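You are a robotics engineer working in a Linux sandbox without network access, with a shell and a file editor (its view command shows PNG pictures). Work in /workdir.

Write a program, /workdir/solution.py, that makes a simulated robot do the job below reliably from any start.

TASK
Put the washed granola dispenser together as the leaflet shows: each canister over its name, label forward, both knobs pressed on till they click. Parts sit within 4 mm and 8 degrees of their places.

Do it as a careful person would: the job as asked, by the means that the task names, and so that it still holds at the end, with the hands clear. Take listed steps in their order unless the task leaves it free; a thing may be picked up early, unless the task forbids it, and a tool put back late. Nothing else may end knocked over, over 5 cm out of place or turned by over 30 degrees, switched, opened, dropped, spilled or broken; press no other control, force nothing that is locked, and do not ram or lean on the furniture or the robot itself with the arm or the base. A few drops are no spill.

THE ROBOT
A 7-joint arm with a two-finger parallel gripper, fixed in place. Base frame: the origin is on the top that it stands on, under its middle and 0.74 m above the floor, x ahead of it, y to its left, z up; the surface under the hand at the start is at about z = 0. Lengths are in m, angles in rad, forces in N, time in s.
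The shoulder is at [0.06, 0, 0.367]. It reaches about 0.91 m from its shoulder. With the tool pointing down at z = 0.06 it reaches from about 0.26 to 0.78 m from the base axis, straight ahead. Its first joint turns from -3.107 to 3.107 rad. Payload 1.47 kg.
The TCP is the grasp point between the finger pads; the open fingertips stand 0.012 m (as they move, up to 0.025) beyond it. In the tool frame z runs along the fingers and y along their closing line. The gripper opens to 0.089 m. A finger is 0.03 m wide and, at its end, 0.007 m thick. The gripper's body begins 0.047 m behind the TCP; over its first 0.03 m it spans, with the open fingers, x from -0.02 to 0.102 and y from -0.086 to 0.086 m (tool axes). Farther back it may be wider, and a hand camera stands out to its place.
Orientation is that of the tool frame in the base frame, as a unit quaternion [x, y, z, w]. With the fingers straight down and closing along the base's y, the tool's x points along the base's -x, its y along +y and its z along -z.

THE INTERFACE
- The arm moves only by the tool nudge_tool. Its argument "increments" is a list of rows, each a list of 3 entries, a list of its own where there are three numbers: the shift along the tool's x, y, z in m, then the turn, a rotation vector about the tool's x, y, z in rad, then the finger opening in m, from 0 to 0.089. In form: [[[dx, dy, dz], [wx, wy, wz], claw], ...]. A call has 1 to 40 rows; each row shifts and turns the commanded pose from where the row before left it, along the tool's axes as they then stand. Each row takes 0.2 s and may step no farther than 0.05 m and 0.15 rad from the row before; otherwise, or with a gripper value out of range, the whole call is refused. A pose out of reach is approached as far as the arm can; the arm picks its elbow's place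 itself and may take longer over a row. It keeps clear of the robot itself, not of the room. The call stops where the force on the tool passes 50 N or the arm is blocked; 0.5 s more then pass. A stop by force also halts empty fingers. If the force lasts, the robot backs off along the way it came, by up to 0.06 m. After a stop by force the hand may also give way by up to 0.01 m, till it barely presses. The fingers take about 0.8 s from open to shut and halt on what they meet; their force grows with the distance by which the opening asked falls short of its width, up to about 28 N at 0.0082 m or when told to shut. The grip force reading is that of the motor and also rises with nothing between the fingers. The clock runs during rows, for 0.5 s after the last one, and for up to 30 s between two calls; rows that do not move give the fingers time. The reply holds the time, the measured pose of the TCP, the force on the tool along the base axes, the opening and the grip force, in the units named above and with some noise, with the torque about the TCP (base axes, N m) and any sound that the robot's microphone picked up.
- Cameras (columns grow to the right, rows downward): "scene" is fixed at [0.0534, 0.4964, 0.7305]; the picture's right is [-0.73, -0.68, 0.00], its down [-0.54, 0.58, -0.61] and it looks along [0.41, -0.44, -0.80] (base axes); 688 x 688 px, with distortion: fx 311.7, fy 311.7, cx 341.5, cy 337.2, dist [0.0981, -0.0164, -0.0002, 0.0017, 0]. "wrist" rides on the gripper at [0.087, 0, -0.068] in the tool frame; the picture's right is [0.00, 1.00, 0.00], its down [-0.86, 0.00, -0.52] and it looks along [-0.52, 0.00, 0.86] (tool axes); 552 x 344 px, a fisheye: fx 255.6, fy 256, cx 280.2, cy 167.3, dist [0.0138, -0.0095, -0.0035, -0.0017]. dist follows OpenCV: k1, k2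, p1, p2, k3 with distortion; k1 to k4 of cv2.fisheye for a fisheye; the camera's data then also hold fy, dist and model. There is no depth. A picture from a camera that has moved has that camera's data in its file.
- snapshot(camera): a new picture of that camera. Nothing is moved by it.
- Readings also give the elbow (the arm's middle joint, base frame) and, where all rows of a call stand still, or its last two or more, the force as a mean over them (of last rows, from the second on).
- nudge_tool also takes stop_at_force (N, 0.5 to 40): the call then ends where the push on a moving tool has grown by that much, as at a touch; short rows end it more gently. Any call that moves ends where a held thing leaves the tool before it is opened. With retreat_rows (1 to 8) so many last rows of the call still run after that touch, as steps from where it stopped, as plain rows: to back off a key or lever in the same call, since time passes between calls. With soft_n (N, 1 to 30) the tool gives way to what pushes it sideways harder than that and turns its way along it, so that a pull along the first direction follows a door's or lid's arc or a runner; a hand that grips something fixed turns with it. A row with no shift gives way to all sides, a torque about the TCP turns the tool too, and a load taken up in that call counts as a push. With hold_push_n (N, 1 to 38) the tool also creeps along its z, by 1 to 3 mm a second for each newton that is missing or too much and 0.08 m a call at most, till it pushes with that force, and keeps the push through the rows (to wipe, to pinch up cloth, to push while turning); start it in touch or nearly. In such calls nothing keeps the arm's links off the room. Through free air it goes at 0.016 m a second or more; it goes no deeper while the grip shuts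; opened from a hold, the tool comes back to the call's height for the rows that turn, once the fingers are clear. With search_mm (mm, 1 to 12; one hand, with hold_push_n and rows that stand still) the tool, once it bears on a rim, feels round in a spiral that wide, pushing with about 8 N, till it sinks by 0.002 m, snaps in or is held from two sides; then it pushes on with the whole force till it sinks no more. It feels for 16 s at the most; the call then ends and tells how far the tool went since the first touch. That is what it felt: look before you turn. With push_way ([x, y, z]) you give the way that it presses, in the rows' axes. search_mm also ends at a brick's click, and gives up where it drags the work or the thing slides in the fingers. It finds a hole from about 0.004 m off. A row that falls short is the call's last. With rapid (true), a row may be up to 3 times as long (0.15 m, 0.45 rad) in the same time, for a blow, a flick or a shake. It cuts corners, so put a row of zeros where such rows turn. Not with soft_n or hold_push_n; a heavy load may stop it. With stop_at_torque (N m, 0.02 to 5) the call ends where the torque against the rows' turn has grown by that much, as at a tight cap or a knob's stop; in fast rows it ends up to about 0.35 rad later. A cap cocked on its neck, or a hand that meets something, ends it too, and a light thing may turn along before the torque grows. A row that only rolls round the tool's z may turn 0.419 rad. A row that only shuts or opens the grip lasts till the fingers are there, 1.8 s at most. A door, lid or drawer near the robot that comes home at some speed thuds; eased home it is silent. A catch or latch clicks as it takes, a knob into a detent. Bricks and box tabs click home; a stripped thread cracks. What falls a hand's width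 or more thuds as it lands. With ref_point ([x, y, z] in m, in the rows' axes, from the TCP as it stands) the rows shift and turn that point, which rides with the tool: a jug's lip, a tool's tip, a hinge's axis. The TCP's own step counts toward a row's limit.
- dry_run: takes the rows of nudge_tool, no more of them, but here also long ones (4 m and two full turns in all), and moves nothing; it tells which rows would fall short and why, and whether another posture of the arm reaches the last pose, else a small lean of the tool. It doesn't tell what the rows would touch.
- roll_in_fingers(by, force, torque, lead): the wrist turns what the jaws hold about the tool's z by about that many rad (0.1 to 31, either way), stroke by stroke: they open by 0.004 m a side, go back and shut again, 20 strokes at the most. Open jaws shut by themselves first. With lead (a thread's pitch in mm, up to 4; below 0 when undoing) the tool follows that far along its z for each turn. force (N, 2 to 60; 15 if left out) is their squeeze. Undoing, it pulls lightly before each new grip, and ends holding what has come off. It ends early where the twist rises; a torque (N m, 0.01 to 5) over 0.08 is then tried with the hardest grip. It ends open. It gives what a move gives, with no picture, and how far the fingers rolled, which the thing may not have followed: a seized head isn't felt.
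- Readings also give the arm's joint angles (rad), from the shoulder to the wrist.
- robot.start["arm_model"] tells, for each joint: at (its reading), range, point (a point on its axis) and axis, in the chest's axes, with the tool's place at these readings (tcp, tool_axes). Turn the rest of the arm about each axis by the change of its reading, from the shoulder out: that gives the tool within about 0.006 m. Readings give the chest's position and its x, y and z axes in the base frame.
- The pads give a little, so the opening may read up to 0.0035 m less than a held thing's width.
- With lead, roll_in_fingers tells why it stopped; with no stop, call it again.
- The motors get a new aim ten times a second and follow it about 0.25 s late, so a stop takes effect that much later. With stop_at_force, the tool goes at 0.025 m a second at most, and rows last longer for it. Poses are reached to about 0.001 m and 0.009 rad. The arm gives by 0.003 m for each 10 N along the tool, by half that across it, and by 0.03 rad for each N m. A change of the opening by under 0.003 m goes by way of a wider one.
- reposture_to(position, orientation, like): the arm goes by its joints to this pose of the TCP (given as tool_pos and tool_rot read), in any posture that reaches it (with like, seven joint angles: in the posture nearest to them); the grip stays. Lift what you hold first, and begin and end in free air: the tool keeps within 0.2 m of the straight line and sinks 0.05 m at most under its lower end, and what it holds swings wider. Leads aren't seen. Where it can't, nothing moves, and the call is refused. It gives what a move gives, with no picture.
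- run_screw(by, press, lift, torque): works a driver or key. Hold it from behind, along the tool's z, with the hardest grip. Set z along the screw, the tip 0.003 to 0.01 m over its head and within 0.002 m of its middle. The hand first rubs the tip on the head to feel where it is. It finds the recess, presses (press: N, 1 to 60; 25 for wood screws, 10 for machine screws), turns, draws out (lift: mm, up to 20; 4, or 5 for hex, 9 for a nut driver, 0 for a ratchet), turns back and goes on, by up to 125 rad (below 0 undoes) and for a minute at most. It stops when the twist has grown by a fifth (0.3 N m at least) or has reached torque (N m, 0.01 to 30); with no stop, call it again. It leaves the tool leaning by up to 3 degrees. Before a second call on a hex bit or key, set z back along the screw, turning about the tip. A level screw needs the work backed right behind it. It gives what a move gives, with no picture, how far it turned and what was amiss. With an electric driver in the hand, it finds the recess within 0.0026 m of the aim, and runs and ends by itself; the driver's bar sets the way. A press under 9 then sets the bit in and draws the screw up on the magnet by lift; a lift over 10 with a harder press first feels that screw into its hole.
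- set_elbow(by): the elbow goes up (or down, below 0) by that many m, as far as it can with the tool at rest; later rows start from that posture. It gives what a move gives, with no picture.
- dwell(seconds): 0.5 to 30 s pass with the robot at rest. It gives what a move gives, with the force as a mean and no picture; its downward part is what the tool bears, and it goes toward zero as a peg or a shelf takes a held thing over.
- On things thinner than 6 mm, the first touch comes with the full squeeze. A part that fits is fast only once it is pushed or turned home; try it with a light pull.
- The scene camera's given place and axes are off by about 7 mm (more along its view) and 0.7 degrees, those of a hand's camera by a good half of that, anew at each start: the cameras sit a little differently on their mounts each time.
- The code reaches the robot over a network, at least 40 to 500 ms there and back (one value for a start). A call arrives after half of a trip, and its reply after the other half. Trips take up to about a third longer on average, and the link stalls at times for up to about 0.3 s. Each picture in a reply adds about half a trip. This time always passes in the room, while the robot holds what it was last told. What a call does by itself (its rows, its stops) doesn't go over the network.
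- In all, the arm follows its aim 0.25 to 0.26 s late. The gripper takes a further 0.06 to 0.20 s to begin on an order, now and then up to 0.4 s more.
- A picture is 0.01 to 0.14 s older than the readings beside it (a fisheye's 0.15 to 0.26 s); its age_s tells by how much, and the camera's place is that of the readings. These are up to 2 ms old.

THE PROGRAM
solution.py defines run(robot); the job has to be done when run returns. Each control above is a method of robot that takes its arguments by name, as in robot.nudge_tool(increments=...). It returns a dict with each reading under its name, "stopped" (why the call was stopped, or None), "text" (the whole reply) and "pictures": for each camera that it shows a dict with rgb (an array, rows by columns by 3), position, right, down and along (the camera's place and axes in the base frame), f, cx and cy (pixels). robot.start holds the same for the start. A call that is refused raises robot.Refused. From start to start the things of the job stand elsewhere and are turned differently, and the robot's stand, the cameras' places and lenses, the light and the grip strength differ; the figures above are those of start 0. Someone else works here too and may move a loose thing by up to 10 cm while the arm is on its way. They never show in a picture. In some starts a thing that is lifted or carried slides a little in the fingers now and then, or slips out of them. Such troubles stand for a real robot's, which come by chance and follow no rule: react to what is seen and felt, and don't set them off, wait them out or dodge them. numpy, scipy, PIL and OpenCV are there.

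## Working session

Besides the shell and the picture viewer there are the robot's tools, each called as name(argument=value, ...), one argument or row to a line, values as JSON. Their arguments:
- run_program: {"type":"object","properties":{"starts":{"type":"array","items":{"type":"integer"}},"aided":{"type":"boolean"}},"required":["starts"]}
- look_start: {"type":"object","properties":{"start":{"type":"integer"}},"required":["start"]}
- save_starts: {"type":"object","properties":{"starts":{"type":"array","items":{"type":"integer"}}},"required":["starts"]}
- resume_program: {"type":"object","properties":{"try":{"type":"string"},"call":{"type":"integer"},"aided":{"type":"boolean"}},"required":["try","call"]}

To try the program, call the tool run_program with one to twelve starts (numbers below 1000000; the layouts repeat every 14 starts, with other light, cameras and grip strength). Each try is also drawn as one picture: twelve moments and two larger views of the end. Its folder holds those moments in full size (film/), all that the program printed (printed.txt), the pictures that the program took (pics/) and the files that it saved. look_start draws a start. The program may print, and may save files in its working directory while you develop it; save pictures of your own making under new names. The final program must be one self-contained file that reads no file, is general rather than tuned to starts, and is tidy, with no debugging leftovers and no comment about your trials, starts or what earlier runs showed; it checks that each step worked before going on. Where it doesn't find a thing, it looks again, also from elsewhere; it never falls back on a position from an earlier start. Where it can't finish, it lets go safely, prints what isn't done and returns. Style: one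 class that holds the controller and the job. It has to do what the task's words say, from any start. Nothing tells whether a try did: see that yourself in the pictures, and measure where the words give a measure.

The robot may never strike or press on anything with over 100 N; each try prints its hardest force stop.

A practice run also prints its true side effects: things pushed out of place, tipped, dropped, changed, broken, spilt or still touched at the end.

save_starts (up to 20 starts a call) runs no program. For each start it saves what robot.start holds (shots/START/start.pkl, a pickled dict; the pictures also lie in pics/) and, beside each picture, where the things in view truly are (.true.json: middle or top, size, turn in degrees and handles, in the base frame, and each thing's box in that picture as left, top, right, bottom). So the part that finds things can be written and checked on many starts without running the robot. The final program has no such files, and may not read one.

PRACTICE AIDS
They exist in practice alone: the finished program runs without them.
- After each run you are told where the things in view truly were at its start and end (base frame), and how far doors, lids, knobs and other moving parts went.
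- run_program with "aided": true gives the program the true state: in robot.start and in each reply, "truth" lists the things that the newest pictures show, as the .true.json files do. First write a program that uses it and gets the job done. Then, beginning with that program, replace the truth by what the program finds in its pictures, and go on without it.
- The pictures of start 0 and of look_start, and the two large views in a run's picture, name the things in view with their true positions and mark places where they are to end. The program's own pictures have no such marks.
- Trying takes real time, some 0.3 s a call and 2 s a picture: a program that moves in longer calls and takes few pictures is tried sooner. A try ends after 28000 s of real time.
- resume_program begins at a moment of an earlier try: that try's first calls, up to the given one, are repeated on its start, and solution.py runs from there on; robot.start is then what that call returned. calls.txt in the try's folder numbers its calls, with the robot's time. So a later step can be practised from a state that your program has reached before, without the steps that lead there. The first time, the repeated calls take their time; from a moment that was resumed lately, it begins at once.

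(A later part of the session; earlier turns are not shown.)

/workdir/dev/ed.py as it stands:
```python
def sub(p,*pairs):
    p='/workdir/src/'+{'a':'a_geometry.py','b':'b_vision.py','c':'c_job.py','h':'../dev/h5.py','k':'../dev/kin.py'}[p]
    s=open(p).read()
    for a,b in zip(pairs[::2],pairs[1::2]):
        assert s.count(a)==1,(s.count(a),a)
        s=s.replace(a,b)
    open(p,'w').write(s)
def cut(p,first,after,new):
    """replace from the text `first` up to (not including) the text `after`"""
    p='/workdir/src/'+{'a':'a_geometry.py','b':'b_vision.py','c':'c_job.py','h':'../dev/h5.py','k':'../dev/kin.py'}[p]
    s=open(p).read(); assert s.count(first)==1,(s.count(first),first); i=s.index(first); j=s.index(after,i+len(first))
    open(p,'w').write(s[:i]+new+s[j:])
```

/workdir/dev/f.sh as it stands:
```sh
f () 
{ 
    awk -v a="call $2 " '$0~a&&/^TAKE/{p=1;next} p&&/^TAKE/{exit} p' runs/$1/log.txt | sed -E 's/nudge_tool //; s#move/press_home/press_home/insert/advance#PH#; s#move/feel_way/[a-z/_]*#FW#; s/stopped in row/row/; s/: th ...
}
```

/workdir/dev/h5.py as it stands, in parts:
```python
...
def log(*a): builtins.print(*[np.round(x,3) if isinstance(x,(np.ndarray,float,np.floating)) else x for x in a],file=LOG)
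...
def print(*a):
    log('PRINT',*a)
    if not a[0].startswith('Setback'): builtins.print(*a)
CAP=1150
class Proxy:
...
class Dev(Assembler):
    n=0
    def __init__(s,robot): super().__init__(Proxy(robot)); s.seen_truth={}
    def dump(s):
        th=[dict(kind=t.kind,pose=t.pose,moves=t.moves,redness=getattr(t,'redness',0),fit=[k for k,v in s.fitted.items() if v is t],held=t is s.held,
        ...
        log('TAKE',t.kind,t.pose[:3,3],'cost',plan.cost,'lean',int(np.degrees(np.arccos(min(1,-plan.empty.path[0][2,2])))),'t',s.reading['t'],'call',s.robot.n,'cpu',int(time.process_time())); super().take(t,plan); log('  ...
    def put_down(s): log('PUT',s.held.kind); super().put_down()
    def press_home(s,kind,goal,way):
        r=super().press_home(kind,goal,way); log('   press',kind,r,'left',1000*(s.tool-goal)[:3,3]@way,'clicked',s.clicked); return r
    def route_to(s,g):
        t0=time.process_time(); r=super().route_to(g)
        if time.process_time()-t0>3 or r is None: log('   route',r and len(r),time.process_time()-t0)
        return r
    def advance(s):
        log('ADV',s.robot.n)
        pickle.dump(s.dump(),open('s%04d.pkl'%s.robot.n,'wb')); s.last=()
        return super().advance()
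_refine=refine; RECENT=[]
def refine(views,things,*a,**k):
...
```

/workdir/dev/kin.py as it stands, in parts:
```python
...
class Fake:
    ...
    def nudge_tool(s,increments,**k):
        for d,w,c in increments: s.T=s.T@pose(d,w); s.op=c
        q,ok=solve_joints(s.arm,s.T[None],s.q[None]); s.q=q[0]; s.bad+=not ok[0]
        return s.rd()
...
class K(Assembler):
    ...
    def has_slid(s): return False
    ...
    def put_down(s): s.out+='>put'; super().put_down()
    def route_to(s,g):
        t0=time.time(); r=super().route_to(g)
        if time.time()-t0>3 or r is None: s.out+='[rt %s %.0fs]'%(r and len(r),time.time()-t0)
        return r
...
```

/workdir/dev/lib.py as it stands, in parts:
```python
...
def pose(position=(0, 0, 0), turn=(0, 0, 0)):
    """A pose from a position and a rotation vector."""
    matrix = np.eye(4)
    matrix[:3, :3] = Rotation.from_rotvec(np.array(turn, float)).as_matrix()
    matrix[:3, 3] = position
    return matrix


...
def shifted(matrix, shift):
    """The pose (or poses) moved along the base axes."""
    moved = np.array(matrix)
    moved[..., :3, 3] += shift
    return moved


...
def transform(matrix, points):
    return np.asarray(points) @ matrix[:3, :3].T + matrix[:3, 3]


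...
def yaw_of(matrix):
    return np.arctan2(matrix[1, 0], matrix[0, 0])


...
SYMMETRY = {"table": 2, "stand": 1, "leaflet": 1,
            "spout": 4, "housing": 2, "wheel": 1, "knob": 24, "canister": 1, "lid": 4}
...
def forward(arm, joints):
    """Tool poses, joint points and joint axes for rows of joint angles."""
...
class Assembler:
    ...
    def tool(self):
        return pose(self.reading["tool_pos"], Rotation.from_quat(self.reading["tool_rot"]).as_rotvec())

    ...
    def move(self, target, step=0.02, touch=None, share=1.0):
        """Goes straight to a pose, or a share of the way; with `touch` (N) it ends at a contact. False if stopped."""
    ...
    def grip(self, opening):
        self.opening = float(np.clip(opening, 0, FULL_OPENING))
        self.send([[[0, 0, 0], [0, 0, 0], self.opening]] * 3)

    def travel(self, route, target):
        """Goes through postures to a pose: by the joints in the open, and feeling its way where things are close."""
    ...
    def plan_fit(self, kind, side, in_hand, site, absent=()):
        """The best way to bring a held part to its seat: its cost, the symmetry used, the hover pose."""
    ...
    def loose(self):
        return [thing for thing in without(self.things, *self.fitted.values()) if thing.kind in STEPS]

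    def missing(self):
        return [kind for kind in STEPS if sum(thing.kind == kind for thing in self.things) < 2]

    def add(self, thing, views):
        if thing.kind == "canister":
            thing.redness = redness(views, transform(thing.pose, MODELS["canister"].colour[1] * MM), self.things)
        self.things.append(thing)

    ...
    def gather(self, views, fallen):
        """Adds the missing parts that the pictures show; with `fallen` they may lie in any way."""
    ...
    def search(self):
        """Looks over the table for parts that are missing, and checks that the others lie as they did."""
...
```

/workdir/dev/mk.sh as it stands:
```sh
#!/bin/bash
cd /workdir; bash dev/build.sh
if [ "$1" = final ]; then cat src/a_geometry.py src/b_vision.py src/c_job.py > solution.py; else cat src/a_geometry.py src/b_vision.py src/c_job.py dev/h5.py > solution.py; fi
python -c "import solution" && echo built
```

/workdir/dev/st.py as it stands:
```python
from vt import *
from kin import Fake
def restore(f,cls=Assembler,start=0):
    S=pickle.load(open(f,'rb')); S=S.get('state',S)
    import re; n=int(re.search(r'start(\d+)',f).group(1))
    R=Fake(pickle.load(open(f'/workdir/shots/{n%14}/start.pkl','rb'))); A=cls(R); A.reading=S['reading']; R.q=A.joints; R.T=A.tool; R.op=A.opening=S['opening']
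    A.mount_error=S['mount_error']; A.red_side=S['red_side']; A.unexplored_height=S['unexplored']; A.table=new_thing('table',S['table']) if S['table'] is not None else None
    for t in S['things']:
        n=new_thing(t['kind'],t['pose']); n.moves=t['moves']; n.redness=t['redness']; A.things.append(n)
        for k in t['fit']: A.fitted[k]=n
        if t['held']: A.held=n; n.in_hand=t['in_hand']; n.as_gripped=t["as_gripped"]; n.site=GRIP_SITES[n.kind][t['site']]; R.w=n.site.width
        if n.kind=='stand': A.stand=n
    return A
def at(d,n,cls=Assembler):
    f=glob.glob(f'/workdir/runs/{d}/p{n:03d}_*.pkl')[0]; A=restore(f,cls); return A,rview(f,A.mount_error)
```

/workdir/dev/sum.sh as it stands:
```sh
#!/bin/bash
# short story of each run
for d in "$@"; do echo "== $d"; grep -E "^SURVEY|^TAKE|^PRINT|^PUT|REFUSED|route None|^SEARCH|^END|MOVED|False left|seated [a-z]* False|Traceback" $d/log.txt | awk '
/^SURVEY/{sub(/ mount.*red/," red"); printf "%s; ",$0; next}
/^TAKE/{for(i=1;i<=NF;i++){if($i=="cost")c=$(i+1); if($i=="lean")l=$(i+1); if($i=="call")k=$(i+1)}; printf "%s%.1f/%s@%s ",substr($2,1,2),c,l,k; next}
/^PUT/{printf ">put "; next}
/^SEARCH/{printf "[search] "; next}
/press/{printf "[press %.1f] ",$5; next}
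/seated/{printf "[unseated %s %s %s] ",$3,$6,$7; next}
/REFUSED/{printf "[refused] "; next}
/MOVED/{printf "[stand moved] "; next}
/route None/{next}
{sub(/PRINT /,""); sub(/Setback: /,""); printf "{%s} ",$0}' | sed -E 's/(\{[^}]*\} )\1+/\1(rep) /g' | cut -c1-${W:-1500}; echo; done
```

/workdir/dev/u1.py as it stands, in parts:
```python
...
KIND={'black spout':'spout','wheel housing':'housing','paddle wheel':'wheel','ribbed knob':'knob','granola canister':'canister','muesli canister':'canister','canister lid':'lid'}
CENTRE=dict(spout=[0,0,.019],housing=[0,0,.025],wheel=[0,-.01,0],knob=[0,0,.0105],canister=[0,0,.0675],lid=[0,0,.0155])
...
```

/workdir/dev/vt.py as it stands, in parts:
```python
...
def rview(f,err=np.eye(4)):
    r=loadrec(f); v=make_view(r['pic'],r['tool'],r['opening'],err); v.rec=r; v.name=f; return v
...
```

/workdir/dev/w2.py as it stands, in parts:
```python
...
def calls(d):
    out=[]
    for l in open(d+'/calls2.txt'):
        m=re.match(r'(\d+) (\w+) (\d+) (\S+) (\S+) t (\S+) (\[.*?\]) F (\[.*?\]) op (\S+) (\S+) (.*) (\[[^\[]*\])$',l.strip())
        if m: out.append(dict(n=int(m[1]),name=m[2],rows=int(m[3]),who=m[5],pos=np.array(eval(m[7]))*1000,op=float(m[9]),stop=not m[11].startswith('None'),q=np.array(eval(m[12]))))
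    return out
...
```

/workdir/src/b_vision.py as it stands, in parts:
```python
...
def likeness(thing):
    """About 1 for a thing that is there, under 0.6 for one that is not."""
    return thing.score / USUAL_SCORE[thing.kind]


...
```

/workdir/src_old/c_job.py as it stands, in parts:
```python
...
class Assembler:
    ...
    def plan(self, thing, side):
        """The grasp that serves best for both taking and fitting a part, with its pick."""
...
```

```bash
cd /workdir/dev && cat > r1.py <<'EOF'
from st import *
from multiprocessing import Pool
from u1 import KIND,CENTRE
def job(d):
    F=sorted(glob.glob(d+'/p0[012]*.pkl')); last=[f for f in F if f.endswith('_survey.pkl')][-1]; F=F[:F.index(last)+1]
    A=restore(glob.glob(d+'/s00*.pkl')[0]); A.things=[t for t in A.things if t.kind in('stand','leaflet')]; A.fitted={}; A.held=None
    V=[rview(f,A.mount_error) for f in F if 'sweep' in f]+[rview(f,A.mount_error) for f in F if f.endswith('_survey.pkl')][:2]
    A.gather(V,False); T=[t for v in V for t in v.rec['truth']]; out=[]
    for t in A.loose():
        c=transform(t.pose,CENTRE[t.kind]); q=min([x for x in T if KIND.get(x['name'])==t.kind],key=lambda x:np.linalg.norm(x['centre']-c))
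        e=1000*np.linalg.norm(q['centre']-c); m=360/SYMMETRY[t.kind]; dy=(np.degrees(yaw_of(t.pose))-q['yaw']+m/2)%m-m/2
        if e>3 or likeness(t)<0.75 or (t.kind not in('knob','wheel') and abs(dy)>4) or t.pose[2,2]<0.99: out.append((t.kind,round(e,1),round(dy),round(likeness(t),2),round(t.pose[2,2],1)))
    return d[-11:],A.missing(),out
with Pool(2) as p:
    for r in p.map(job,[d for a in sys.argv[1:] for d in sorted(glob.glob('/workdir/runs/'+a))],1): print(*r)
EOF
time python r1.py '016_*' '015_start1[59]' '015_start2[12]' '014_start14' | sed 's/np.float64//g'; cat u6.py | head -30
```

```text
016_start16 [] []
016_start17 [] []
016_start18 [] []
016_start20 [] []
016_start23 [] []
016_start24 [] []
016_start25 [] []
016_start26 [] []
016_start27 [] []
016_start29 [] []
016_start31 [] []
016_start32 [] []
015_start15 [] []
015_start19 [] [('canister', (1.2), 0, (0.68), (1.0))]
015_start21 [] []
015_start22 [] []
014_start14 [] []
from u1 import *
import multiprocessing as mp,re
def job(a):
    run,n,kind=a; A,v=at(run,n); V=[rview(glob.glob(f'../runs/{run}/p{n-1:03d}*')[0],A.mount_error),v]
    t=min([t for t in A.loose() if t.kind==kind],key=lambda t:-t.pose[2,3]); side=int(np.sign(transform(inverse(A.stand.pose),t.pose[:3,3])[0]))
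    t0=time.time(); b=A.fit_on_stand(t,side,V); d,ang=misfit(kind,b.pose,A.seat(kind,side)); out=[kind,run[-2:],n,likeness(b),1000*d,np.degrees(ang),np.linalg.norm(err(kind,b.pose,v)),time.time()-t0]
    A.fitted[kind,side]=t
    if kind!='lid':
        k2=STEPS[STEPS.index(kind)+1]; b=A.fit_on_stand(new_thing(k2,A.seat(k2,side)),side,V); out+=[k2,likeness(b),1000*misfit(k2,b.pose,A.seat(k2,side))[0]]
    return out
if __name__=='__main__':
    J=[]
    for d in sorted(glob.glob('../runs/015*')):
        L=re.findall(r'p(\d+)_inspect seated (\w+)',open(d+'/log.txt').read()); J+=[(d.split('/')[-1],int(n),k) for n,k in dict(L).items()]
    R=mp.Pool(2).map(job,J)
    for k in STEPS:
        Q=[r for r in R if r[0]==k]; M=np.array([r[3:8] for r in Q]); print(k,'like',np.sort(M[:,0])[:4],'misfit max',M[:,1:4].max(0),'t',M[:,4].max().round(1))
        for r in Q:
            if r[4]>2.5 or r[3]<0.8: print('    ',r[1:3],np.array(r[3:8]))
        if k!='lid': print('   absent',Q[0][8],np.array(sorted([r[9:] for r in Q])[-4:]).T)
real	4m9.772s
user	6m40.736s
sys	0m40.787s
```

```bash
cd /workdir/dev && cat > s1.py <<'EOF'
import re,glob,sys
from w2 import calls
n=0;takes=0
for d in sorted(glob.glob('/workdir/runs/'+sys.argv[1])):
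    try: L=open(d+'/log.txt').read().split('\n'); C={c['n']:c for c in calls(d)}
    except Exception: continue
    takes+=sum(l.startswith('   gripped') for l in L); n+=1; out=[]
    for i,l in enumerate(L):
        if l.startswith('TAKE'): t=int(re.search(r'call (\d+)',l)[1]) if 'call' in l else 0
        m=re.search(r'the (\w+) slipped',l)
        if m and t:
            k=next(k for k in range(t,t+400) if k in C and C[k]['op']<0.0012 or k in C and m[1] in('spout','housing','knob','lid') and C[k]['op']<0.008)
            out.append('%s %s z%d'%(m[1],'/'.join([w for w in C[k]['who'].split('/') if w not in('move','advance','run','heed')][:2]),C[k]['pos'][2]))
    if out: print(d[-11:],out[:4])
print(n,takes)
EOF
python s1.py '01[4-7]*'
```

```text
014_start16 ['wheel take/take z135']
015_start20 ['spout feel_way/travel z215', 'knob feel_way/insert z157', 'knob leave_by/take z95', 'knob settle/insert z155']Traceback (most recent call last):
  File "/workdir/dev/s1.py", line 12, in <module>
    k=next(k for k in range(t,t+400) if k in C and C[k]['op']<0.0012 or k in C and m[1] in('spout','housing','knob','lid') and C[k]['op']<0.008)
StopIteration
```

```bash
cd /workdir/dev && sed -i 's/k=next(k for k in range(t,t+400) if \(.*\))$/k=next((k for k in range(t,t+400) if \1),t+1)/' s1.py && python s1.py '01[4-7]*'; cat > e7.py <<'EOF'
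from ed import *
sub('h','''    def put_down(s): log('PUT',s.held.kind); super().put_down()
''','''    def put_down(s): log('PUT',s.held.kind); super().put_down()
    def insert(s,side):
        kind=s.held.kind
        if CHAOS.get(kind) and s.dropped[kind]<CHAOS.get('most',1) and s.dice.random()<CHAOS[kind]:
            s.dropped[kind]+=1; plan=s.plan_fit(kind,side,s.held.in_hand,s.held.site); route=s.route_to(plan.joints); u=s.dice.uniform(-0.25,1.15)
            if u<0: s.move(shifted(s.tool,-Z*s.dice.uniform(0,0.06)),0.004,touch=4)
            else:
                k=min(u,0.9999)*(len(route)-1); i=int(k); q=route[i]+(k-i)*(route[i+1]-route[i]); s.travel(route[:i+1]+[q],forward(s.arm,q)[0][0])
            log('PRINT CHAOS',kind,round(u,2),round(s.tool[2,3],2))
            s.robot.nudge_tool(increments=[[[0,0,0],[0,0,0],s.held.site.width+s.dice.choice([0.002,0.008])]]*4); s.grip(0)
        return super().insert(side)
''','''s.seen_truth={}
    def dump''','''s.seen_truth={}; s.dropped=Counter(); s.dice=np.random.default_rng(int(robot.start['pictures']['wrist']['rgb'].sum()))
    def dump''','CAP=1150','CAP=1500\nCHAOS=dict(spout=.1,housing=.2,wheel=.1,knob=.1,canister=.6,lid=.3)')
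EOF
python e7.py; bash mk.sh; timeout 900 python kin.py 0 5 2>&1 | tail -8
```

```text
014_start16 ['wheel take/take z135']
015_start20 ['spout feel_way/travel z215', 'knob feel_way/insert z157', 'knob leave_by/take z95', 'knob settle/insert z155']
015_start25 ['wheel leave_by/take z140', 'knob grip/take z268', 'knob press_home/press_home z161', 'knob press_home/press_home z156']
015_start26 ['wheel leave_by/take z141']
016_start20 ['spout travel/insert z223', 'knob travel/insert z158']
016_start25 ['wheel travel/insert z248']
016_start32 ['knob grip/take z269']
017_start20 ['wheel leave_by/take z136']
017_start32 ['knob leave_by/take z137', 'canister leave_by/take z191']
28 290
built
           ~~~~~~~^^^^^^^^^^^^^^
  File "/workdir/dev/lib.py", line 663, in project
    column, row, inside = pixels_of(view, *transform(inverse(view.camera), points).T)
                          ~~~~~~~~~^^^^^^^^^^^^^^^^^^^^^^^^^^^^^^^^^^^^^^^^^^^^^^^^^^
  File "/workdir/dev/lib.py", line 655, in pixels_of
    squared, (k1, k2, k3, k4) = angle * angle, view.dist[:4]
                                               ^^^^^^^^^
AttributeError: 'types.SimpleNamespace' object has no attribute 'dist'
```

```bash
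cd /workdir/dev && cat kin.py | cut -c1-220
```

```text
from vt import *
HE=pickle.load(open('he.pkl','rb'))
class Fake:
    class Refused(Exception): pass
    def __init__(s,S):
        s.start=S; s.arm=arm_from(S); s.q=np.array(S['joint angles']); s.T=pose(S['tool_pos'],Rotation.from_quat(S['tool_rot']).as_rotvec()); s.op=0.089; s.w=0; s.bad=0
    def rd(s): return {'tool_pos':s.T[:3,3],'tool_rot':Rotation.from_matrix(s.T[:3,:3]).as_quat(),'joint angles':s.q.copy(),'opening':max(s.op,s.w),'stopped':None,'text':'heard: snap'}
    def nudge_tool(s,increments,**k):
        for d,w,c in increments: s.T=s.T@pose(d,w); s.op=c
        q,ok=solve_joints(s.arm,s.T[None],s.q[None]); s.q=q[0]; s.bad+=not ok[0]
        return s.rd()
    def reposture_to(s,position,orientation,like):
        s.T=pose(position,Rotation.from_quat(orientation).as_rotvec()); s.q=solve_joints(s.arm,s.T[None],np.array([like]))[0][0]; return s.rd()
    def snapshot(s,camera): pass
    def dwell(s,seconds): return s.rd()
class K(Assembler):
    out=''
    def survey(s):
        s.things=[new_thing(t.kind,t.pose) for t in s.truth]
        for t,u in zip(s.things,s.truth): t.redness=u.colour=='orange'
        s.stand=[t for t in s.things if t.kind=='stand'][0]; s.table=new_thing('table',s.stand.pose@pose((0,0.055,0))); s.red_side=-1; s.unexplored_height=0
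        s.robot.T=shifted(s.robot.T,Z*0.1); s.heed(s.robot.nudge_tool([])); s.look_at(transform(s.stand.pose,(0,0,0.11)),0.3)
    def look(s): return SimpleNamespace(camera=s.tool@s.mount)
    def follow_part(s,t): return np.eye(4)
    def follow_stand(s,v): pass
    def has_slid(s): return False
    def measure_grip(s,*a): return True
    def fit_on_stand(s,t,side,views):
        if len(views)<2: s.out+='(noview)'
        f=new_thing(t.kind,t.pose); f.score=1; return f
    def take(s,thing,plan):
        s.robot.w=plan.site.width; s.out+=' %s%s%.1f/%d'%(thing.kind[:2],'_abcdefgh'[[x is plan.site for x in GRIP_SITES[thing.kind]].index(True)].strip('_').upper(),plan.cost,np.degrees(np.arccos(min(1,-plan.empty.path[
    def advance(s):
        try: super().advance()
        except RuntimeError as e:
            if 'reach' in str(e): print(e); raise KeyboardInterrupt
            raise
    def put_down(s): s.out+='>put'; super().put_down()
    def route_to(s,g):
        t0=time.time(); r=super().route_to(g)
        if time.time()-t0>3 or r is None: s.out+='[rt %s %.0fs]'%(r and len(r),time.time()-t0)
        return r
def layout(i):
    d=[d for d in sorted(HE) if int(d[-2:])%14==i][0]
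    V=[SimpleNamespace(rec=pickle.load(open(f,'rb'))) for f in sorted(glob.glob(d+'/p00[0-7]_*.pkl'))]
    return truth_things(V)
if __name__=='__main__':
  for i in map(int,sys.argv[1:]):
    R=Fake(pickle.load(open(f'../shots/{i}/start.pkl','rb'))); k=K(R); k.truth=layout(i); t0=time.time()
    import io,contextlib,collections; b=io.StringIO()
    with contextlib.redirect_stdout(b):
        try: k.run()
        except KeyboardInterrupt: pass
    print(i,k.out,dict(collections.Counter(b.getvalue().strip().split('\n'))),'bad',R.bad,'%.0fs'%(time.time()-t0),flush=True)
```

```bash
cd /workdir/dev && python - <<'EOF'
from ed import *
sub('k',"    def has_slid(s): return False\n","    def has_slid(s): return False\n    def add(s,t,v): s.things.append(t)\n")
EOF
(timeout 550 python kin.py 0 5 9 2>&1 | tail -4 &  timeout 550 python kin.py 4 6 12 2>&1 | tail -4; wait) | cut -c1-400
```

```text
0  sp0.8/0 sp1.0/8 ho0.4/0 hoB1.6/0 wh1.0/7 wh1.7/7 kn1.6/56 kn3.4/24 caC1.0/15 ca0.7/0 liA0.8/16 liA1.7/40 {'The dispenser is put together.': 1} bad 1 17s
5  sp1.0/0 ho3.4/7>put spA8.3/40>put sp1.2/7 ho0.4/0 ho0.6/7 wh1.0/7 whC3.1/34 kn2.3/48 kn4.2/31 caC0.7/0 caC0.8/0 li0.3/7 liC0.7/15 {'The dispenser is put together.': 1} bad 1 31s
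9  sp0.8/0 sp1.0/7 ho0.4/0 ho1.0/15 wh1.0/7 whD2.4/34 kn1.8/48 kn2.2/48 liC2.8/32>put li4.0/48>put caA0.7/0 ca0.7/0 liA0.1/0 liC0.5/15 {'The dispenser is put together.': 1} bad 1 23s
4  sp0.8/0 sp1.3/15 ho0.5/7 ho2.0/24 wh1.0/7 wh1.1/8 kn1.8/48 kn2.1/48 li3.8/32>put caA0.7/0 ca1.6/15 liB0.2/0 liC0.5/15 {'The dispenser is put together.': 1} bad 1 27s
6  sp0.8/0 sp1.0/7 ho0.5/7 ca2.0/0>put hoB2.8/15 wh1.0/7 wh1.3/7 kn2.4/47 ca4.8/0>put kn1.8/48 liB3.9/24>put ca0.7/0 ca0.7/0 liB0.3/7 li1.4/24 {'The dispenser is put together.': 1} bad 1 52s
12  sp1.0/0 sp1.2/7 ho2.0/40 hoC6.5/24 wh1.0/7 whD2.4/34 kn2.0/48 kn4.2/32 caA0.7/0 ca0.7/0 li0.3/7 liC1.0/16 {'The dispenser is put together.': 1} bad 0 20s
```

run_program(
  starts=[30,33,34,37,39,41],
  aided=true,
)

```text
start 30: the program ran to its end; ended at 1226 s after 652 calls; force stops 0; side effects: none; picture: runs/019_start30/film.png
truly, at the start (base frame, m): black spout middle [0.475, 0.02, 0.019], turned 137.0 degrees; wheel housing middle [0.696, -0.233, 0.025], turned -82.0 degrees; paddle wheel middle [0.72, -0.026, 0.02], turned 172.0 degrees; granola canister middle [0.704, -0.4, 0.068], turned 134.0 degrees; canister lid middle [0.825, -0.157, 0.016], turned -145.0 degrees; black spout middle [0.631, -0.03, 0.019], turned -57.0 degrees; wheel housing middle [0.081, -0.176, 0.025], turned 5.0 degrees; paddle wheel middle [0.38, -0.004, 0.02], turned 179.0 degrees; muesli canister middle [0.264, -0.251, 0.068], turned 180.0 degrees; canister lid middle [0.203, -0.121, 0.016], turned -91.0 degrees; ribbed knob middle [0.551, -0.045, 0.011], turned 90.0 degrees; ribbed knob middle [0.191, -0.009, 0.011], turned -131.0 degrees; leaflet middle [0.103, -0.425, 0.133], turned -180.0 degrees
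truly, at the end (base frame, m): wheel housing middle [0.573, -0.17, 0.15], turned 0.0 degrees; paddle wheel middle [0.573, -0.16, 0.15], turned 179.0 degrees; granola canister middle [0.573, -0.17, 0.231], turned 180.0 degrees; canister lid middle [0.429, -0.171, 0.307], turned 0.0 degrees; wheel housing middle [0.429, -0.17, 0.15], turned 0.0 degrees; paddle wheel middle [0.429, -0.16, 0.15], turned 180.0 degrees; muesli canister middle [0.429, -0.171, 0.231], turned 180.0 degrees; canister lid middle [0.574, -0.169, 0.307], turned -90.0 degrees; ribbed knob middle [0.574, -0.125, 0.15], turned 179.0 degrees; ribbed knob middle [0.43, -0.125, 0.15], turned 180.0 degrees; dispenser stand middle [0.5, -0.171, 0.08], turned -180.0 degrees
The dispenser is put together.

start 33: the program ran to its end; ended at 1348 s after 628 calls; force stops 0; side effects: none; picture: runs/019_start33/film.png
truly, at the start (base frame, m): black spout middle [0.481, 0.018, 0.019], turned -75.0 degrees; wheel housing middle [0.617, -0.073, 0.025], turned 76.0 degrees; paddle wheel middle [0.563, 0.06, 0.02], turned 175.0 degrees; granola canister middle [0.62, -0.33, 0.068], turned -159.0 degrees; canister lid middle [0.77, -0.122, 0.016], turned 157.0 degrees; black spout middle [0.177, -0.128, 0.019], turned 71.0 degrees; wheel housing middle [0.181, -0.259, 0.025], turned 69.0 degrees; paddle wheel middle [0.238, 0.022, 0.02], turned -146.0 degrees; muesli canister middle [0.414, -0.326, 0.068], turned -8.0 degrees; canister lid middle [0.031, -0.231, 0.016], turned -23.0 degrees; ribbed knob middle [0.388, 0.054, 0.011], turned 133.0 degrees; ribbed knob middle [0.164, -0.015, 0.011], turned -177.0 degrees; dispenser stand middle [0.4, -0.171, 0.08], turned -180.0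 degrees
truly, at the end (base frame, m): wheel housing middle [0.471, -0.169, 0.15], turned -180.0 degrees; paddle wheel middle [0.472, -0.159, 0.15], turned -180.0 degrees; granola canister middle [0.471, -0.169, 0.231], turned -180.0 degrees; canister lid middle [0.472, -0.169, 0.307], turned -180.0 degrees; wheel housing middle [0.328, -0.171, 0.15], turned -180.0 degrees; paddle wheel middle [0.328, -0.16, 0.15], turned 180.0 degrees; muesli canister middle [0.329, -0.171, 0.231], turned -180.0 degrees; canister lid middle [0.329, -0.171, 0.307], turned 91.0 degrees; ribbed knob middle [0.472, -0.124, 0.15], turned 0.0 degrees; ribbed knob middle [0.328, -0.125, 0.15], turned 180.0 degrees; dispenser stand middle [0.4, -0.171, 0.08], turned -180.0 degrees
The dispenser is put together.

start 34: the program ran to its end; ended at 2084 s after 955 calls; force stops 0; side effects: none; picture: runs/019_start34/film.png
truly, at the start (base frame, m): black spout middle [0.454, 0.081, 0.019], turned 147.0 degrees; wheel housing middle [0.142, 0.244, 0.025], turned 149.0 degrees; paddle wheel middle [0.38, 0.0, 0.02], turned 27.0 degrees; granola canister middle [0.174, 0.393, 0.068], turned -63.0 degrees; canister lid middle [0.199, -0.077, 0.016], turned 68.0 degrees; black spout middle [0.567, 0.154, 0.019], turned -64.0 degrees; wheel housing middle [0.577, 0.4, 0.025], turned -131.0 degrees; paddle wheel middle [0.651, 0.289, 0.02], turned 26.0 degrees; muesli canister middle [0.507, 0.489, 0.068], turned 36.0 degrees; canister lid middle [0.72, 0.421, 0.016], turned -25.0 degrees; ribbed knob middle [0.32, -0.133, 0.011], turned -169.0 degrees; ribbed knob middle [0.567, 0.595, 0.011], turned 121.0 degrees
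truly, at the end (base frame, m): wheel housing middle [0.323, 0.211, 0.15], turned -135.0 degrees; paddle wheel middle [0.331, 0.204, 0.15], turned 45.0 degrees; granola canister middle [0.246, 0.293, 0.055], turned 130.0 degrees; canister lid middle [0.199, -0.077, 0.016], turned 68.0 degrees; black spout middle [0.425, 0.313, 0.106], turned -136.0 degrees; wheel housing middle [0.425, 0.313, 0.15], turned -135.0 degrees; paddle wheel middle [0.433, 0.306, 0.15], turned 46.0 degrees; muesli canister middle [0.425, 0.314, 0.231], turned 45.0 degrees; canister lid middle [0.672, 0.377, 0.016], turned 0.0 degrees; ribbed knob middle [0.458, 0.281, 0.15], turned 46.0 degrees; ribbed knob middle [0.356, 0.179, 0.15], turned 45.0 degrees; dispenser stand middle [0.374, 0.263, 0.08], turned 45.0 degrees
Not done: left canister, left lid, right lid.

start 37: the program ran to its end; ended at 1362 s after 702 calls; force stops 0; side effects: none; picture: runs/019_start37/film.png
truly, at the start (base frame, m): black spout middle [0.364, 0.313, 0.019], turned 144.0 degrees; wheel housing middle [0.299, -0.012, 0.025], turned 78.0 degrees; paddle wheel middle [0.185, -0.038, 0.02], turned 15.0 degrees; granola canister middle [0.242, 0.271, 0.068], turned 1.0 degrees; canister lid middle [0.181, 0.116, 0.016], turned 82.0 degrees; black spout middle [0.591, -0.083, 0.019], turned 108.0 degrees; wheel housing middle [0.763, -0.076, 0.025], turned -142.0 degrees; paddle wheel middle [0.675, -0.002, 0.02], turned -2.0 degrees; muesli canister middle [0.679, 0.185, 0.068], turned 85.0 degrees; canister lid middle [0.878, 0.184, 0.016], turned 131.0 degrees; ribbed knob middle [0.415, -0.008, 0.011], turned -150.0 degrees; ribbed knob middle [0.512, -0.063, 0.011], turned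 26.0 degrees; dispenser stand middle [0.45, 0.121, 0.08], turned 0.0 degrees
truly, at the end (base frame, m): wheel housing middle [0.522, 0.119, 0.15], turned -180.0 degrees; paddle wheel middle [0.378, 0.11, 0.15], turned -1.0 degrees; granola canister middle [0.378, 0.121, 0.231], turned -1.0 degrees; canister lid middle [0.496, 0.347, 0.022], turned 129.0 degrees; wheel housing middle [0.378, 0.12, 0.15], turned 179.0 degrees; paddle wheel middle [0.521, 0.109, 0.15], turned 0.0 degrees; muesli canister middle [0.521, 0.119, 0.231], turned 1.0 degrees; canister lid middle [0.55, 0.292, 0.016], turned -157.0 degrees; ribbed knob middle [0.378, 0.075, 0.15], turned -1.0 degrees; ribbed knob middle [0.521, 0.074, 0.15], turned -180.0 degrees; dispenser stand middle [0.45, 0.121, 0.08], turned 0.0 degrees
Not done: left lid, right lid.

start 39: the program ran to its end; ended at 1470 s after 625 calls; force stops 0; side effects: none; picture: runs/019_start39/film.png
truly, at the start (base frame, m): black spout middle [0.465, 0.03, 0.019], turned -138.0 degrees; wheel housing middle [0.163, 0.077, 0.025], turned 104.0 degrees; paddle wheel middle [0.195, -0.021, 0.02], turned -28.0 degrees; granola canister middle [0.184, 0.365, 0.068], turned 30.0 degrees; canister lid middle [0.02, 0.252, 0.016], turned 5.0 degrees; black spout middle [0.696, 0.022, 0.019], turned 96.0 degrees; wheel housing middle [0.466, 0.347, 0.025], turned -2.0 degrees; paddle wheel middle [0.593, -0.027, 0.02], turned -7.0 degrees; muesli canister middle [0.659, 0.153, 0.068], turned 169.0 degrees; canister lid middle [0.826, 0.081, 0.016], turned -76.0 degrees; ribbed knob middle [0.282, -0.018, 0.011], turned 99.0 degrees; ribbed knob middle [0.414, -0.054, 0.011], turned 35.0 degrees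; dispenser stand middle [0.4, 0.171, 0.08], turned 0.0 degrees
truly, at the end (base frame, m): wheel housing middle [0.329, 0.171, 0.15], turned -180.0 degrees; paddle wheel middle [0.329, 0.16, 0.15], turned 0.0 degrees; granola canister middle [0.15, 0.497, 0.052], turned 27.0 degrees; canister lid middle [0.02, 0.252, 0.016], turned 5.0 degrees; wheel housing middle [0.472, 0.17, 0.15], turned 0.0 degrees; paddle wheel middle [0.472, 0.16, 0.15], turned 1.0 degrees; muesli canister middle [0.473, 0.171, 0.231], turned 0.0 degrees; canister lid middle [0.826, 0.081, 0.016], turned -76.0 degrees; ribbed knob middle [0.33, 0.125, 0.15], turned -180.0 degrees; ribbed knob middle [0.473, 0.125, 0.15], turned -179.0 degrees; dispenser stand middle [0.4, 0.171, 0.08], turned 0.0 degrees
Not done: left canister, left lid, right lid.

start 41: the program ran to its end; ended at 1077 s after 587 calls; force stops 0; side effects: none; picture: runs/019_start41/film.png
truly, at the start (base frame, m): black spout middle [0.526, -0.074, 0.019], turned 125.0 degrees; wheel housing middle [0.367, -0.076, 0.025], turned -129.0 degrees; paddle wheel middle [0.267, -0.11, 0.02], turned -6.0 degrees; granola canister middle [0.25, 0.187, 0.068], turned -170.0 degrees; canister lid middle [0.226, 0.03, 0.016], turned 27.0 degrees; black spout middle [0.595, -0.169, 0.019], turned -154.0 degrees; wheel housing middle [0.575, 0.289, 0.025], turned 1.0 degrees; paddle wheel middle [0.738, -0.078, 0.02], turned -9.0 degrees; muesli canister middle [0.44, 0.29, 0.068], turned 178.0 degrees; canister lid middle [0.865, -0.049, 0.016], turned 169.0 degrees; ribbed knob middle [0.382, -0.168, 0.011], turned -20.0 degrees; ribbed knob middle [0.615, -0.067, 0.011], turned -74.0 degrees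; dispenser stand middle [0.5, 0.071, 0.08], turned 0.0 degrees
truly, at the end (base frame, m): wheel housing middle [0.572, 0.071, 0.15], turned 0.0 degrees; paddle wheel middle [0.428, 0.06, 0.15], turned 1.0 degrees; granola canister middle [0.427, 0.071, 0.231], turned 0.0 degrees; canister lid middle [0.428, 0.072, 0.307], turned 0.0 degrees; wheel housing middle [0.428, 0.071, 0.15], turned 0.0 degrees; paddle wheel middle [0.572, 0.06, 0.15], turned 0.0 degrees; muesli canister middle [0.572, 0.071, 0.231], turned 0.0 degrees; canister lid middle [0.573, 0.071, 0.307], turned -180.0 degrees; ribbed knob middle [0.428, 0.025, 0.15], turned -179.0 degrees; ribbed knob middle [0.572, 0.025, 0.15], turned 0.0 degrees; dispenser stand middle [0.5, 0.071, 0.08], turned 0.0 degrees
The dispenser is put together.
```

```bash
cd /workdir; W=1300 bash dev/sum.sh runs/019_* | sed 's/SURVEY.*missing//'
```

```text
== runs/019_start30
 []; sp0.8/0@49 sp1.0/0@88 ho0.4/0@122 ho1.5/15@157 wh1.0/7@194 wh1.4/15@233 {the wheel is not where it was.} wh1.7/19@245 {CHAOS wheel -0.16 0.14} {the wheel slipped out of the fingers.} [search] wh2.3/34@289 kn1.7/48@325 kn3.8/32@364 [press 17.6] ca0.8/7@413 ca0.7/0@447 {CHAOS canister 1.13 0.35} li1.0/15@485 li2.2/48@522 {the lid slipped out of the fingers.} [search] li3.4/56@561 {CHAOS lid -0.01 0.14} {the lid slipped out of the fingers.} [search] li4.4/56@607 {The dispenser is put together.} {END t 1225.8 cpu 266.583 pics 121 calls 652} 

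== runs/019_start33
 []; sp1.0/0@48 ho3.5/7@84 >put sp8.4/40@116 >put sp1.2/7@154 ho0.4/0@189 ho0.6/8@223 wh1.0/7@257 [press 21.2] wh3.1/34@313 kn2.3/48@355 [refused] kn4.2/32@394 ca0.7/0@431 {CHAOS canister 0.88 0.35} {the canister slipped out of the fingers.} [search] ca3.3/90@473 ca0.7/0@513 li0.3/7@548 li0.7/15@583 {The dispenser is put together.} {END t 1347.4 cpu 376.072 pics 112 calls 628} 

== runs/019_start34
 []; sp0.8/0@51 sp1.0/7@85 ho0.5/7@120 ho2.9/15@155 wh1.0/7@191 {the wheel is not where it was.} [search] wh1.0/7@227 [press 20.6] wh1.3/7@282 kn2.4/48@320 ca5.5/0@356 >put ca6.0/0@384 >put ca6.0/7@412 >put kn1.8/48@443 li3.9/24@482 >put ca0.8/7@511 ca0.7/0@548 {CHAOS canister 0.64 0.37} {the canister slipped out of the fingers.} [search] ca3.1/83@591 {the canister is not where it was.} [search] [unseated canister 4.666 0.202] [unseated canister 4.35 0.288] {no canister is seen in its place.} [search] {the canister is out of reach.} [search] ca1.1/55@764 {the canister is not where it was.} [search] {the canister is out of reach.} [search] ca3.0/51@864 {the canister is not where it was.} [search] [unseated canister 3.6 1.055] [unseated canister 4.253 0.291] {no canister is seen in its place.} {Not done: left canister, left lid, right lid.} {END t 2083.5 cpu 1510.079 pics 196 calls 955} 

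== runs/019_start37
 []; sp0.8/0@50 sp1.0/7@84 ho0.4/0@121 {the housing is not where it was.} [search] ho1.0/15@157 ho2.2/40@192 wh1.0/7@229 wh2.4/34@278 kn1.8/56@317 [refused] kn2.2/48@356 [refused] li2.6/32@396 >put li3.7/48@431 >put ca0.7/0@465 {CHAOS canister 0.71 0.37} ca0.7/0@507 li0.1/0@546 {CHAOS lid 0.31 0.3} {the lid slipped out of the fingers.} [search] li0.5/15@590 {the lid slipped out of the fingers.} [search] li1.2/0@632 {the fingers met something on their way to the lid.} li1.2/0@644 {the lid is not where it was.} li0.1/0@650 {the fingers met something on their way to the lid.} li0.1/0@661 {the fingers met something on their way to the lid.} li0.1/0@673 {the fingers met something on their way to the lid.} li0.1/0@685 {the fingers met something on their way to the lid.} {Not done: left lid, right lid.} {END t 1361.6 cpu 283.178 pics 122 calls 702} 

== runs/019_start39
 []; sp1.0/7@47 sp1.0/7@85 ho1.3/0@121 ho4.5/24@155 wh1.0/7@193 wh2.9/34@232 [press 7.2] kn2.2/48@282 [refused] kn3.8/32@321 ca0.7/0@356 ca0.7/0@390 {the canister is not where it was.} ca0.7/0@403 {CHAOS canister 0.29 0.29} {the canister slipped out of the fingers.} [search] {the canister is out of reach.} [search] ca3.0/68@469 {the canister is not where it was.} [search] {the canister is out of reach.} [search] {the canister is out of reach.} [search] {the canister is out of reach.} [search] {the canister is out of reach.} {Not done: left canister, left lid, right lid.} {END t 1469.0 cpu 839.458 pics 127 calls 625} 

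== runs/019_start41
 []; sp0.8/0@48 sp0.9/0@84 ho0.7/7@120 ho1.5/0@154 [press 4.4] [press 4.7] wh1.0/7@211 wh1.7/19@249 kn1.7/55@287 kn2.1/48@324 [refused] li4.0/32@364 >put ca0.7/0@393 {CHAOS canister 1.05 0.35} ca0.8/7@432 li0.3/7@467 {CHAOS lid 0.57 0.41} {the lid slipped out of the fingers.} [search] li0.9/24@511 li1.4/24@545 {The dispenser is put together.} {END t 1076.5 cpu 275.165 pics 104 calls 587} 
```

```bash
cd /workdir && source dev/f.sh; for r in "34 591" "34 764" "34 864" "39 469" "37 632" "37 650" "30 364" "33 257" "34 227" "39 232" "41 154"; do set -- $r; echo "-- $r"; f 019_start$1 $2 12 | grep -vE "^   [a-z]* \[|^ADV|SEARCH|searched" | head -$([ $2 -gt 400 ] && echo 4 || echo 10); done; grep -h "^   canister" runs/019_start3[49]/log.txt | awk '{print}' | cut -c1-140 | grep -v "tilt 0/0"
```

```text
-- 34 591
   p106_follow_part follow canister False err [-126.3 -622.6   12.8] yaw 5.6 tilt 180/69 like [(0.0, 0)] 
PRINT Setback: the canister is not where it was.
-- 34 764
   p150_follow_part follow canister False err [-189.7 -638.9    4. ] yaw 93.9 tilt 56/69 like [(0.34, 481), (0.31, 341), (0.16, 303), (0.29, 316)] 
PRINT Setback: the canister is not where it was.
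-- 34 864
   p174_follow_part follow canister False err [-169.4 -622.2   -5.2] yaw -173.5 tilt 92/69 like [(0.26, 478), (0.46, 432), (0.38, 436), (0.25, 383)] 
PRINT Setback: the canister is not where it was.
-- 39 469
   p089_follow_part follow canister False err [-392.  -525.9   27.6] yaw 1.5 tilt 153/90 like [(0.13, 80)] 
PRINT Setback: the canister is not where it was.
-- 37 632
   p115_follow_part follow lid 0.297 err [ 0.  -0.8 -0.5] yaw -0.3 tilt 0/0 like [(0.97, 221), (0.92, 221), (0.26, 217), (0.39, 247)] 
   STOP 640 2 4 FW t 1246.6 [0.5502, 0.291, 0.0452] F [0.2, 0.3, 1.4] op 0.0477 0.1 row 2
   STOP 641 7 4 FW t 1248.2 [0.5497, 0.2911, 0.045] F [0.2, -1.5, 2.0] op 0.0477 0.0 row 4
PRINT Setback: the fingers met something on their way to the lid.
-- 37 650
   p117_follow_part follow lid 2.05 err [ 1.2 -4.  -6.5] yaw -0.1 tilt 0/7 like [(0.83, 221), (0.36, 192), (0.58, 221), (0.44, 194)] 
   STOP 657 2 4 FW t 1277.1 [0.4942, 0.3451, 0.0441] F [-0.2, 0.1, 0.5] op 0.0477 0.0 row 2
   STOP 658 6 4 FW t 1278.8 [0.4948, 0.3447, 0.0442] F [-0.7, 0.1, 0.3] op 0.0477 0.2 row 5
PRINT Setback: the fingers met something on their way to the lid.
-- 30 364
   p069_follow_part follow knob 0.431 err [-0.3 -0.3 -0.5] yaw -5.5 tilt 0/0 like [(1.16, 90), (0.99, 90), (0.45, 88), (0.17, 78)] 
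   p070_follow_part follow knob 2.078 err [ 1.8 -0.6 -0.5] yaw 5.9 tilt 0/0 like [(0.99, 94), (0.89, 94), (0.45, 90), (0.36, 86)] 
   gripped 0.035
   p071_insert hand 1 steady 1.00 err [ 1.5 -0.6 -1.1] slid 1.02 err [ 0.4 -0.5 -0.2] shift [-1.9 -0.2  1.4] turn 1.0
   p072_has_slid hand 1 steady 0.89 err [ 1.  -0.5  0.5] slid 0.94 err [-4.4 -0.4 -6.2] shift [-5.3 -0.  -6.4] turn 5.1
   STOP 391 40 4 move/press_home/press_home/insert/insert t 752.0 [0.4285, -0.0886, 0.1511] F [-0.2, 0.5, 0.6] op 0.0351 27.4 row 15
   STOP 392 35 6 move/press_home/press_home/insert/insert t 754.5 [0.4288, -0.089, 0.1516] F [-0.8, -0.2, 0.2] op 0.0351 27.6 row 9
   press knob False left 17.597 clicked False
   p073_insert hand 1 steady 0.97 err [ 0.9 -0.2 -0.1] slid 0.99 err [-0.3 -0.3  1.2] shift [-1.6 -0.   1.7] turn 0.6
   p074_has_slid hand 1 steady 0.86 err [ 0.9 -0.5 -0.1] slid 0.97 err [-7.7 -0.1 -3.6] shift [-7.9  0.1 -3.7] turn 5.2
-- 33 257
   p048_follow_part follow wheel 0.184 err [-0.1 -0.6 -0.6] yaw 0.4 tilt 0/90 like [(0.99, 200), (0.99, 200), (0.93, 198), (0.18, 208)] 
   p049_follow_part follow wheel 0.243 err [-0.4 -0.7 -0.6] yaw 0.5 tilt 0/90 like [(0.82, 196), (0.79, 196), (0.76, 196), (0.45, 150)] 
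   gripped 0.008
   p050_insert hand 1 steady 0.75 err [1.2 0.6 1.1] slid 0.78 err [0.5 0.6 0.9] shift [-1.2 -0.   0.1] turn 1.6
   p051_measure_grip hand 2 steady 0.82 err [ 0.8 -0.1  1.6] slid 0.81 err [-0.  -0.1  1.4] shift [-1.3 -0.1  0.1] turn 1.9
   p052_has_slid hand 1 steady 0.78 err [0.6 0.8 0.9] slid 0.81 err [0.9 1.  0.2] shift [ 0.4  0.5 -0.9] turn 0.6
   STOP 290 40 3 move/press_home/press_home/insert/insert t 604.5 [0.4724, -0.1229, 0.1844] F [0.6, 0.0, 0.6] op 0.0078 28.3 row 31
   STOP 291 22 4 move/press_home/press_home/insert/insert t 606.1 [0.4721, -0.1229, 0.184] F [-0.5, 0.1, -0.2] op 0.0078 28.4 row 4
   press wheel False left 21.178 clicked False
   p053_insert hand 1 steady 0.76 err [1.6 0.4 0.4] slid 0.83 err [ 1.4  0.7 -0.1] shift [ 0.3  0.6 -1. ] turn 1.1
-- 34 227
   p048_follow_part follow wheel 0.732 err [-0.2  1.3 -0.6] yaw -0.5 tilt 0/90 like [(1.02, 199), (0.99, 199), (0.96, 197), (0.17, 146)] 
   p049_follow_part follow wheel 0.229 err [-0.2  1.  -0.6] yaw -0.5 tilt 0/90 like [(0.95, 196), (0.89, 196), (0.87, 194), (0.18, 34)] 
   gripped 0.008
   p050_insert hand 1 steady 0.92 err [ 0.5  0.5 -0.1] slid 0.97 err [ 0.4  0.7 -0.3] shift [ 0.2  0.4 -0.2] turn 1.9
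   p051_has_slid hand 1 steady 0.88 err [0.4 1.2 0. ] slid 0.96 err [0.5 1.4 0.1] shift [-0.2  0.3  0.1] turn 2.0
   p052_insert hand 1 steady 0.92 err [ 1.1  0.5 -0.6] slid 0.98 err [ 1.2  0.6 -0.3] shift [ 0.2  0.3 -0.1] turn 2.0
   p053_has_slid hand 1 steady 0.94 err [ 0.9  0.6 -0.1] slid 0.95 err [ 1.   0.5 -0.3] shift [ 0.1 -0.3 -0.3] turn 0.1
   STOP 263 40 3 move/press_home/press_home/insert/insert t 505.4 [0.4598, 0.2784, 0.1854] F [0.5, 0.1, 0.4] op 0.0076 27.5 row 32
   STOP 264 23 4 move/press_home/press_home/insert/insert t 507.0 [0.46, 0.2786, 0.1839] F [0.2, 0.2, -0.5] op 0.0076 28.4 row 4
   STOP 265 22 5 move/press_home/press_home/insert/insert t 508.8 [0.4602, 0.2789, 0.1834] F [0.3, -0.4, -0.8] op 0.0076 27.9 row 5
-- 39 232
   p045_follow_part follow wheel 0.655 err [-0.2  0.5 -0.6] yaw -0.4 tilt 0/90 like [(1.04, 191), (1.03, 191), (0.97, 189), (0.18, 148)] 
   p046_follow_part follow wheel 0.782 err [ 0.5  0.  -0.6] yaw -0.1 tilt 0/90 like [(0.97, 189), (0.89, 189), (0.81, 189), (0.17, 92)] 
   gripped 0.008
   p047_insert hand 1 steady 0.84 err [0.9 0.6 0.1] slid 0.81 err [0.4 0.3 0.5] shift [-0.4 -0.1  0.3] turn 1.8
   p048_has_slid hand 1 steady 0.88 err [ 0.3  0.2 -0.1] slid 0.90 err [ 4.8  0.3 -0.4] shift [4.7 0.4 0.8] turn 8.1
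   STOP 262 10 3 move/press_home/press_home/insert/insert t 564.2 [0.3289, 0.1241, 0.1796] F [-0.2, -0.1, -0.8] op 0.0082 27.3 row 3
   STOP 263 10 4 move/press_home/press_home/insert/insert t 566.3 [0.3292, 0.1234, 0.1774] F [-0.3, -0.4, -0.9] op 0.0082 27.6 row 6
   STOP 264 8 5 move/press_home/press_home/insert/insert t 567.8 [0.3294, 0.1234, 0.1771] F [-0.8, 0.2, 0.2] op 0.0082 27.4 row 3
   press wheel False left 7.162 clicked False
   p049_insert hand 1 steady 0.84 err [ 1.   0.8 -0.6] slid 0.89 err [ 1.1  0.6 -0.4] shift [ 0.1  0.2 -0.7] turn 1.5
-- 41 154
   p033_follow_part follow housing 0.928 err [1.  0.5 0. ] yaw -0.5 tilt 0/0 like [(1.15, 354), (1.14, 354), (1.01, 334), (0.65, 236)] 
   p034_follow_part follow housing 0.178 err [1.  0.3 0. ] yaw -0.7 tilt 0/0 like [(1.05, 261), (0.42, 248), (0.47, 279), (0.48, 86)] 
   gripped 0.003
   p035_insert hand 1 steady 1.06 err [-0.3 -0.   0.9] slid 1.08 err [ 0.1 -0.   0.9] shift [ 0.7 -0.2  0.3] turn 0.2
   STOP 176 11 4 FW t 306.5 [0.4561, 0.0699, 0.1965] F [0.6, -2.5, -0.5] op 0.003 25.2 row 10
   p036_has_slid hand 1 steady 1.05 err [-0.7  0.8  0.6] slid 1.04 err [-0.7  0.5  1.1] shift [ 0.6 -0.   0.3] turn 0.4
   STOP 182 20 3 move/press_home/press_home/insert/insert t 316.4 [0.4562, 0.07, 0.1722] F [-0.4, -3.4, -0.6] op 0.003 25.3 row 13
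   STOP 183 8 4 move/press_home/press_home/insert/insert t 317.7 [0.4561, 0.07, 0.1717] F [0.0, -3.3, 1.7] op 0.003 24.7 row 3
   press housing False left 4.363 clicked False
   p037_insert hand 1 steady 1.08 err [-0.1 -0.1  0.2] slid 1.06 err [-0.1 -0.2  0.7] shift [0.4 0.1 0.4] turn 0.3
   canister [ 0.12  -0.33   0.135] like 0.647 1045 err [-126.3 -622.6   12.8] yaw 5.6 tilt 180/69 0.38
   canister [0.206 0.343 0.031] like 0.902 4044 err [0.3 1.4 0.3] yaw -0.1 tilt 69/69 0.22
   canister [ 0.022 -0.39   0.021] like 0.783 1271 err [-189.7 -638.9    4. ] yaw 93.9 tilt 56/69 0.38
   canister [0.341 0.712 0.052] like 0.746 657 err [ 29.1 434.   -2.2] yaw -105.4 tilt 89/69 0.16
   canister [ 0.03  -0.378  0.052] like 0.671 1336 err [-169.4 -622.2   -5.2] yaw -173.5 tilt 92/69 0.38
   canister [0.18  0.438 0.052] like 0.84 2353 err [-0.5  0.9  1. ] yaw -0.1 tilt 89/90 0.38
   canister [-0.272 -0.022  0.14 ] like 0.806 320 err [-392.  -525.9   27.6] yaw 1.5 tilt 153/90 0.28
   canister [0.096 0.602 0.053] like 0.766 2528 err [-22.6  44.7   1.2] yaw -179.4 tilt 90/90 0.38
   canister [0.18  0.437 0.053] like 0.899 2105 err [-0.3  0.8  0.6] yaw -0.5 tilt 90/90 0.38
   canister [-0.154  0.062  0.052] like 0.856 234 err [-370.4 -448.    -1. ] yaw 171.3 tilt 91/90 0.16
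   canister [-0.118 -0.115  0.067] like 0.874 240 err [-323.3 -573.4   17.6] yaw -142.2 tilt 88/90 0.35
```

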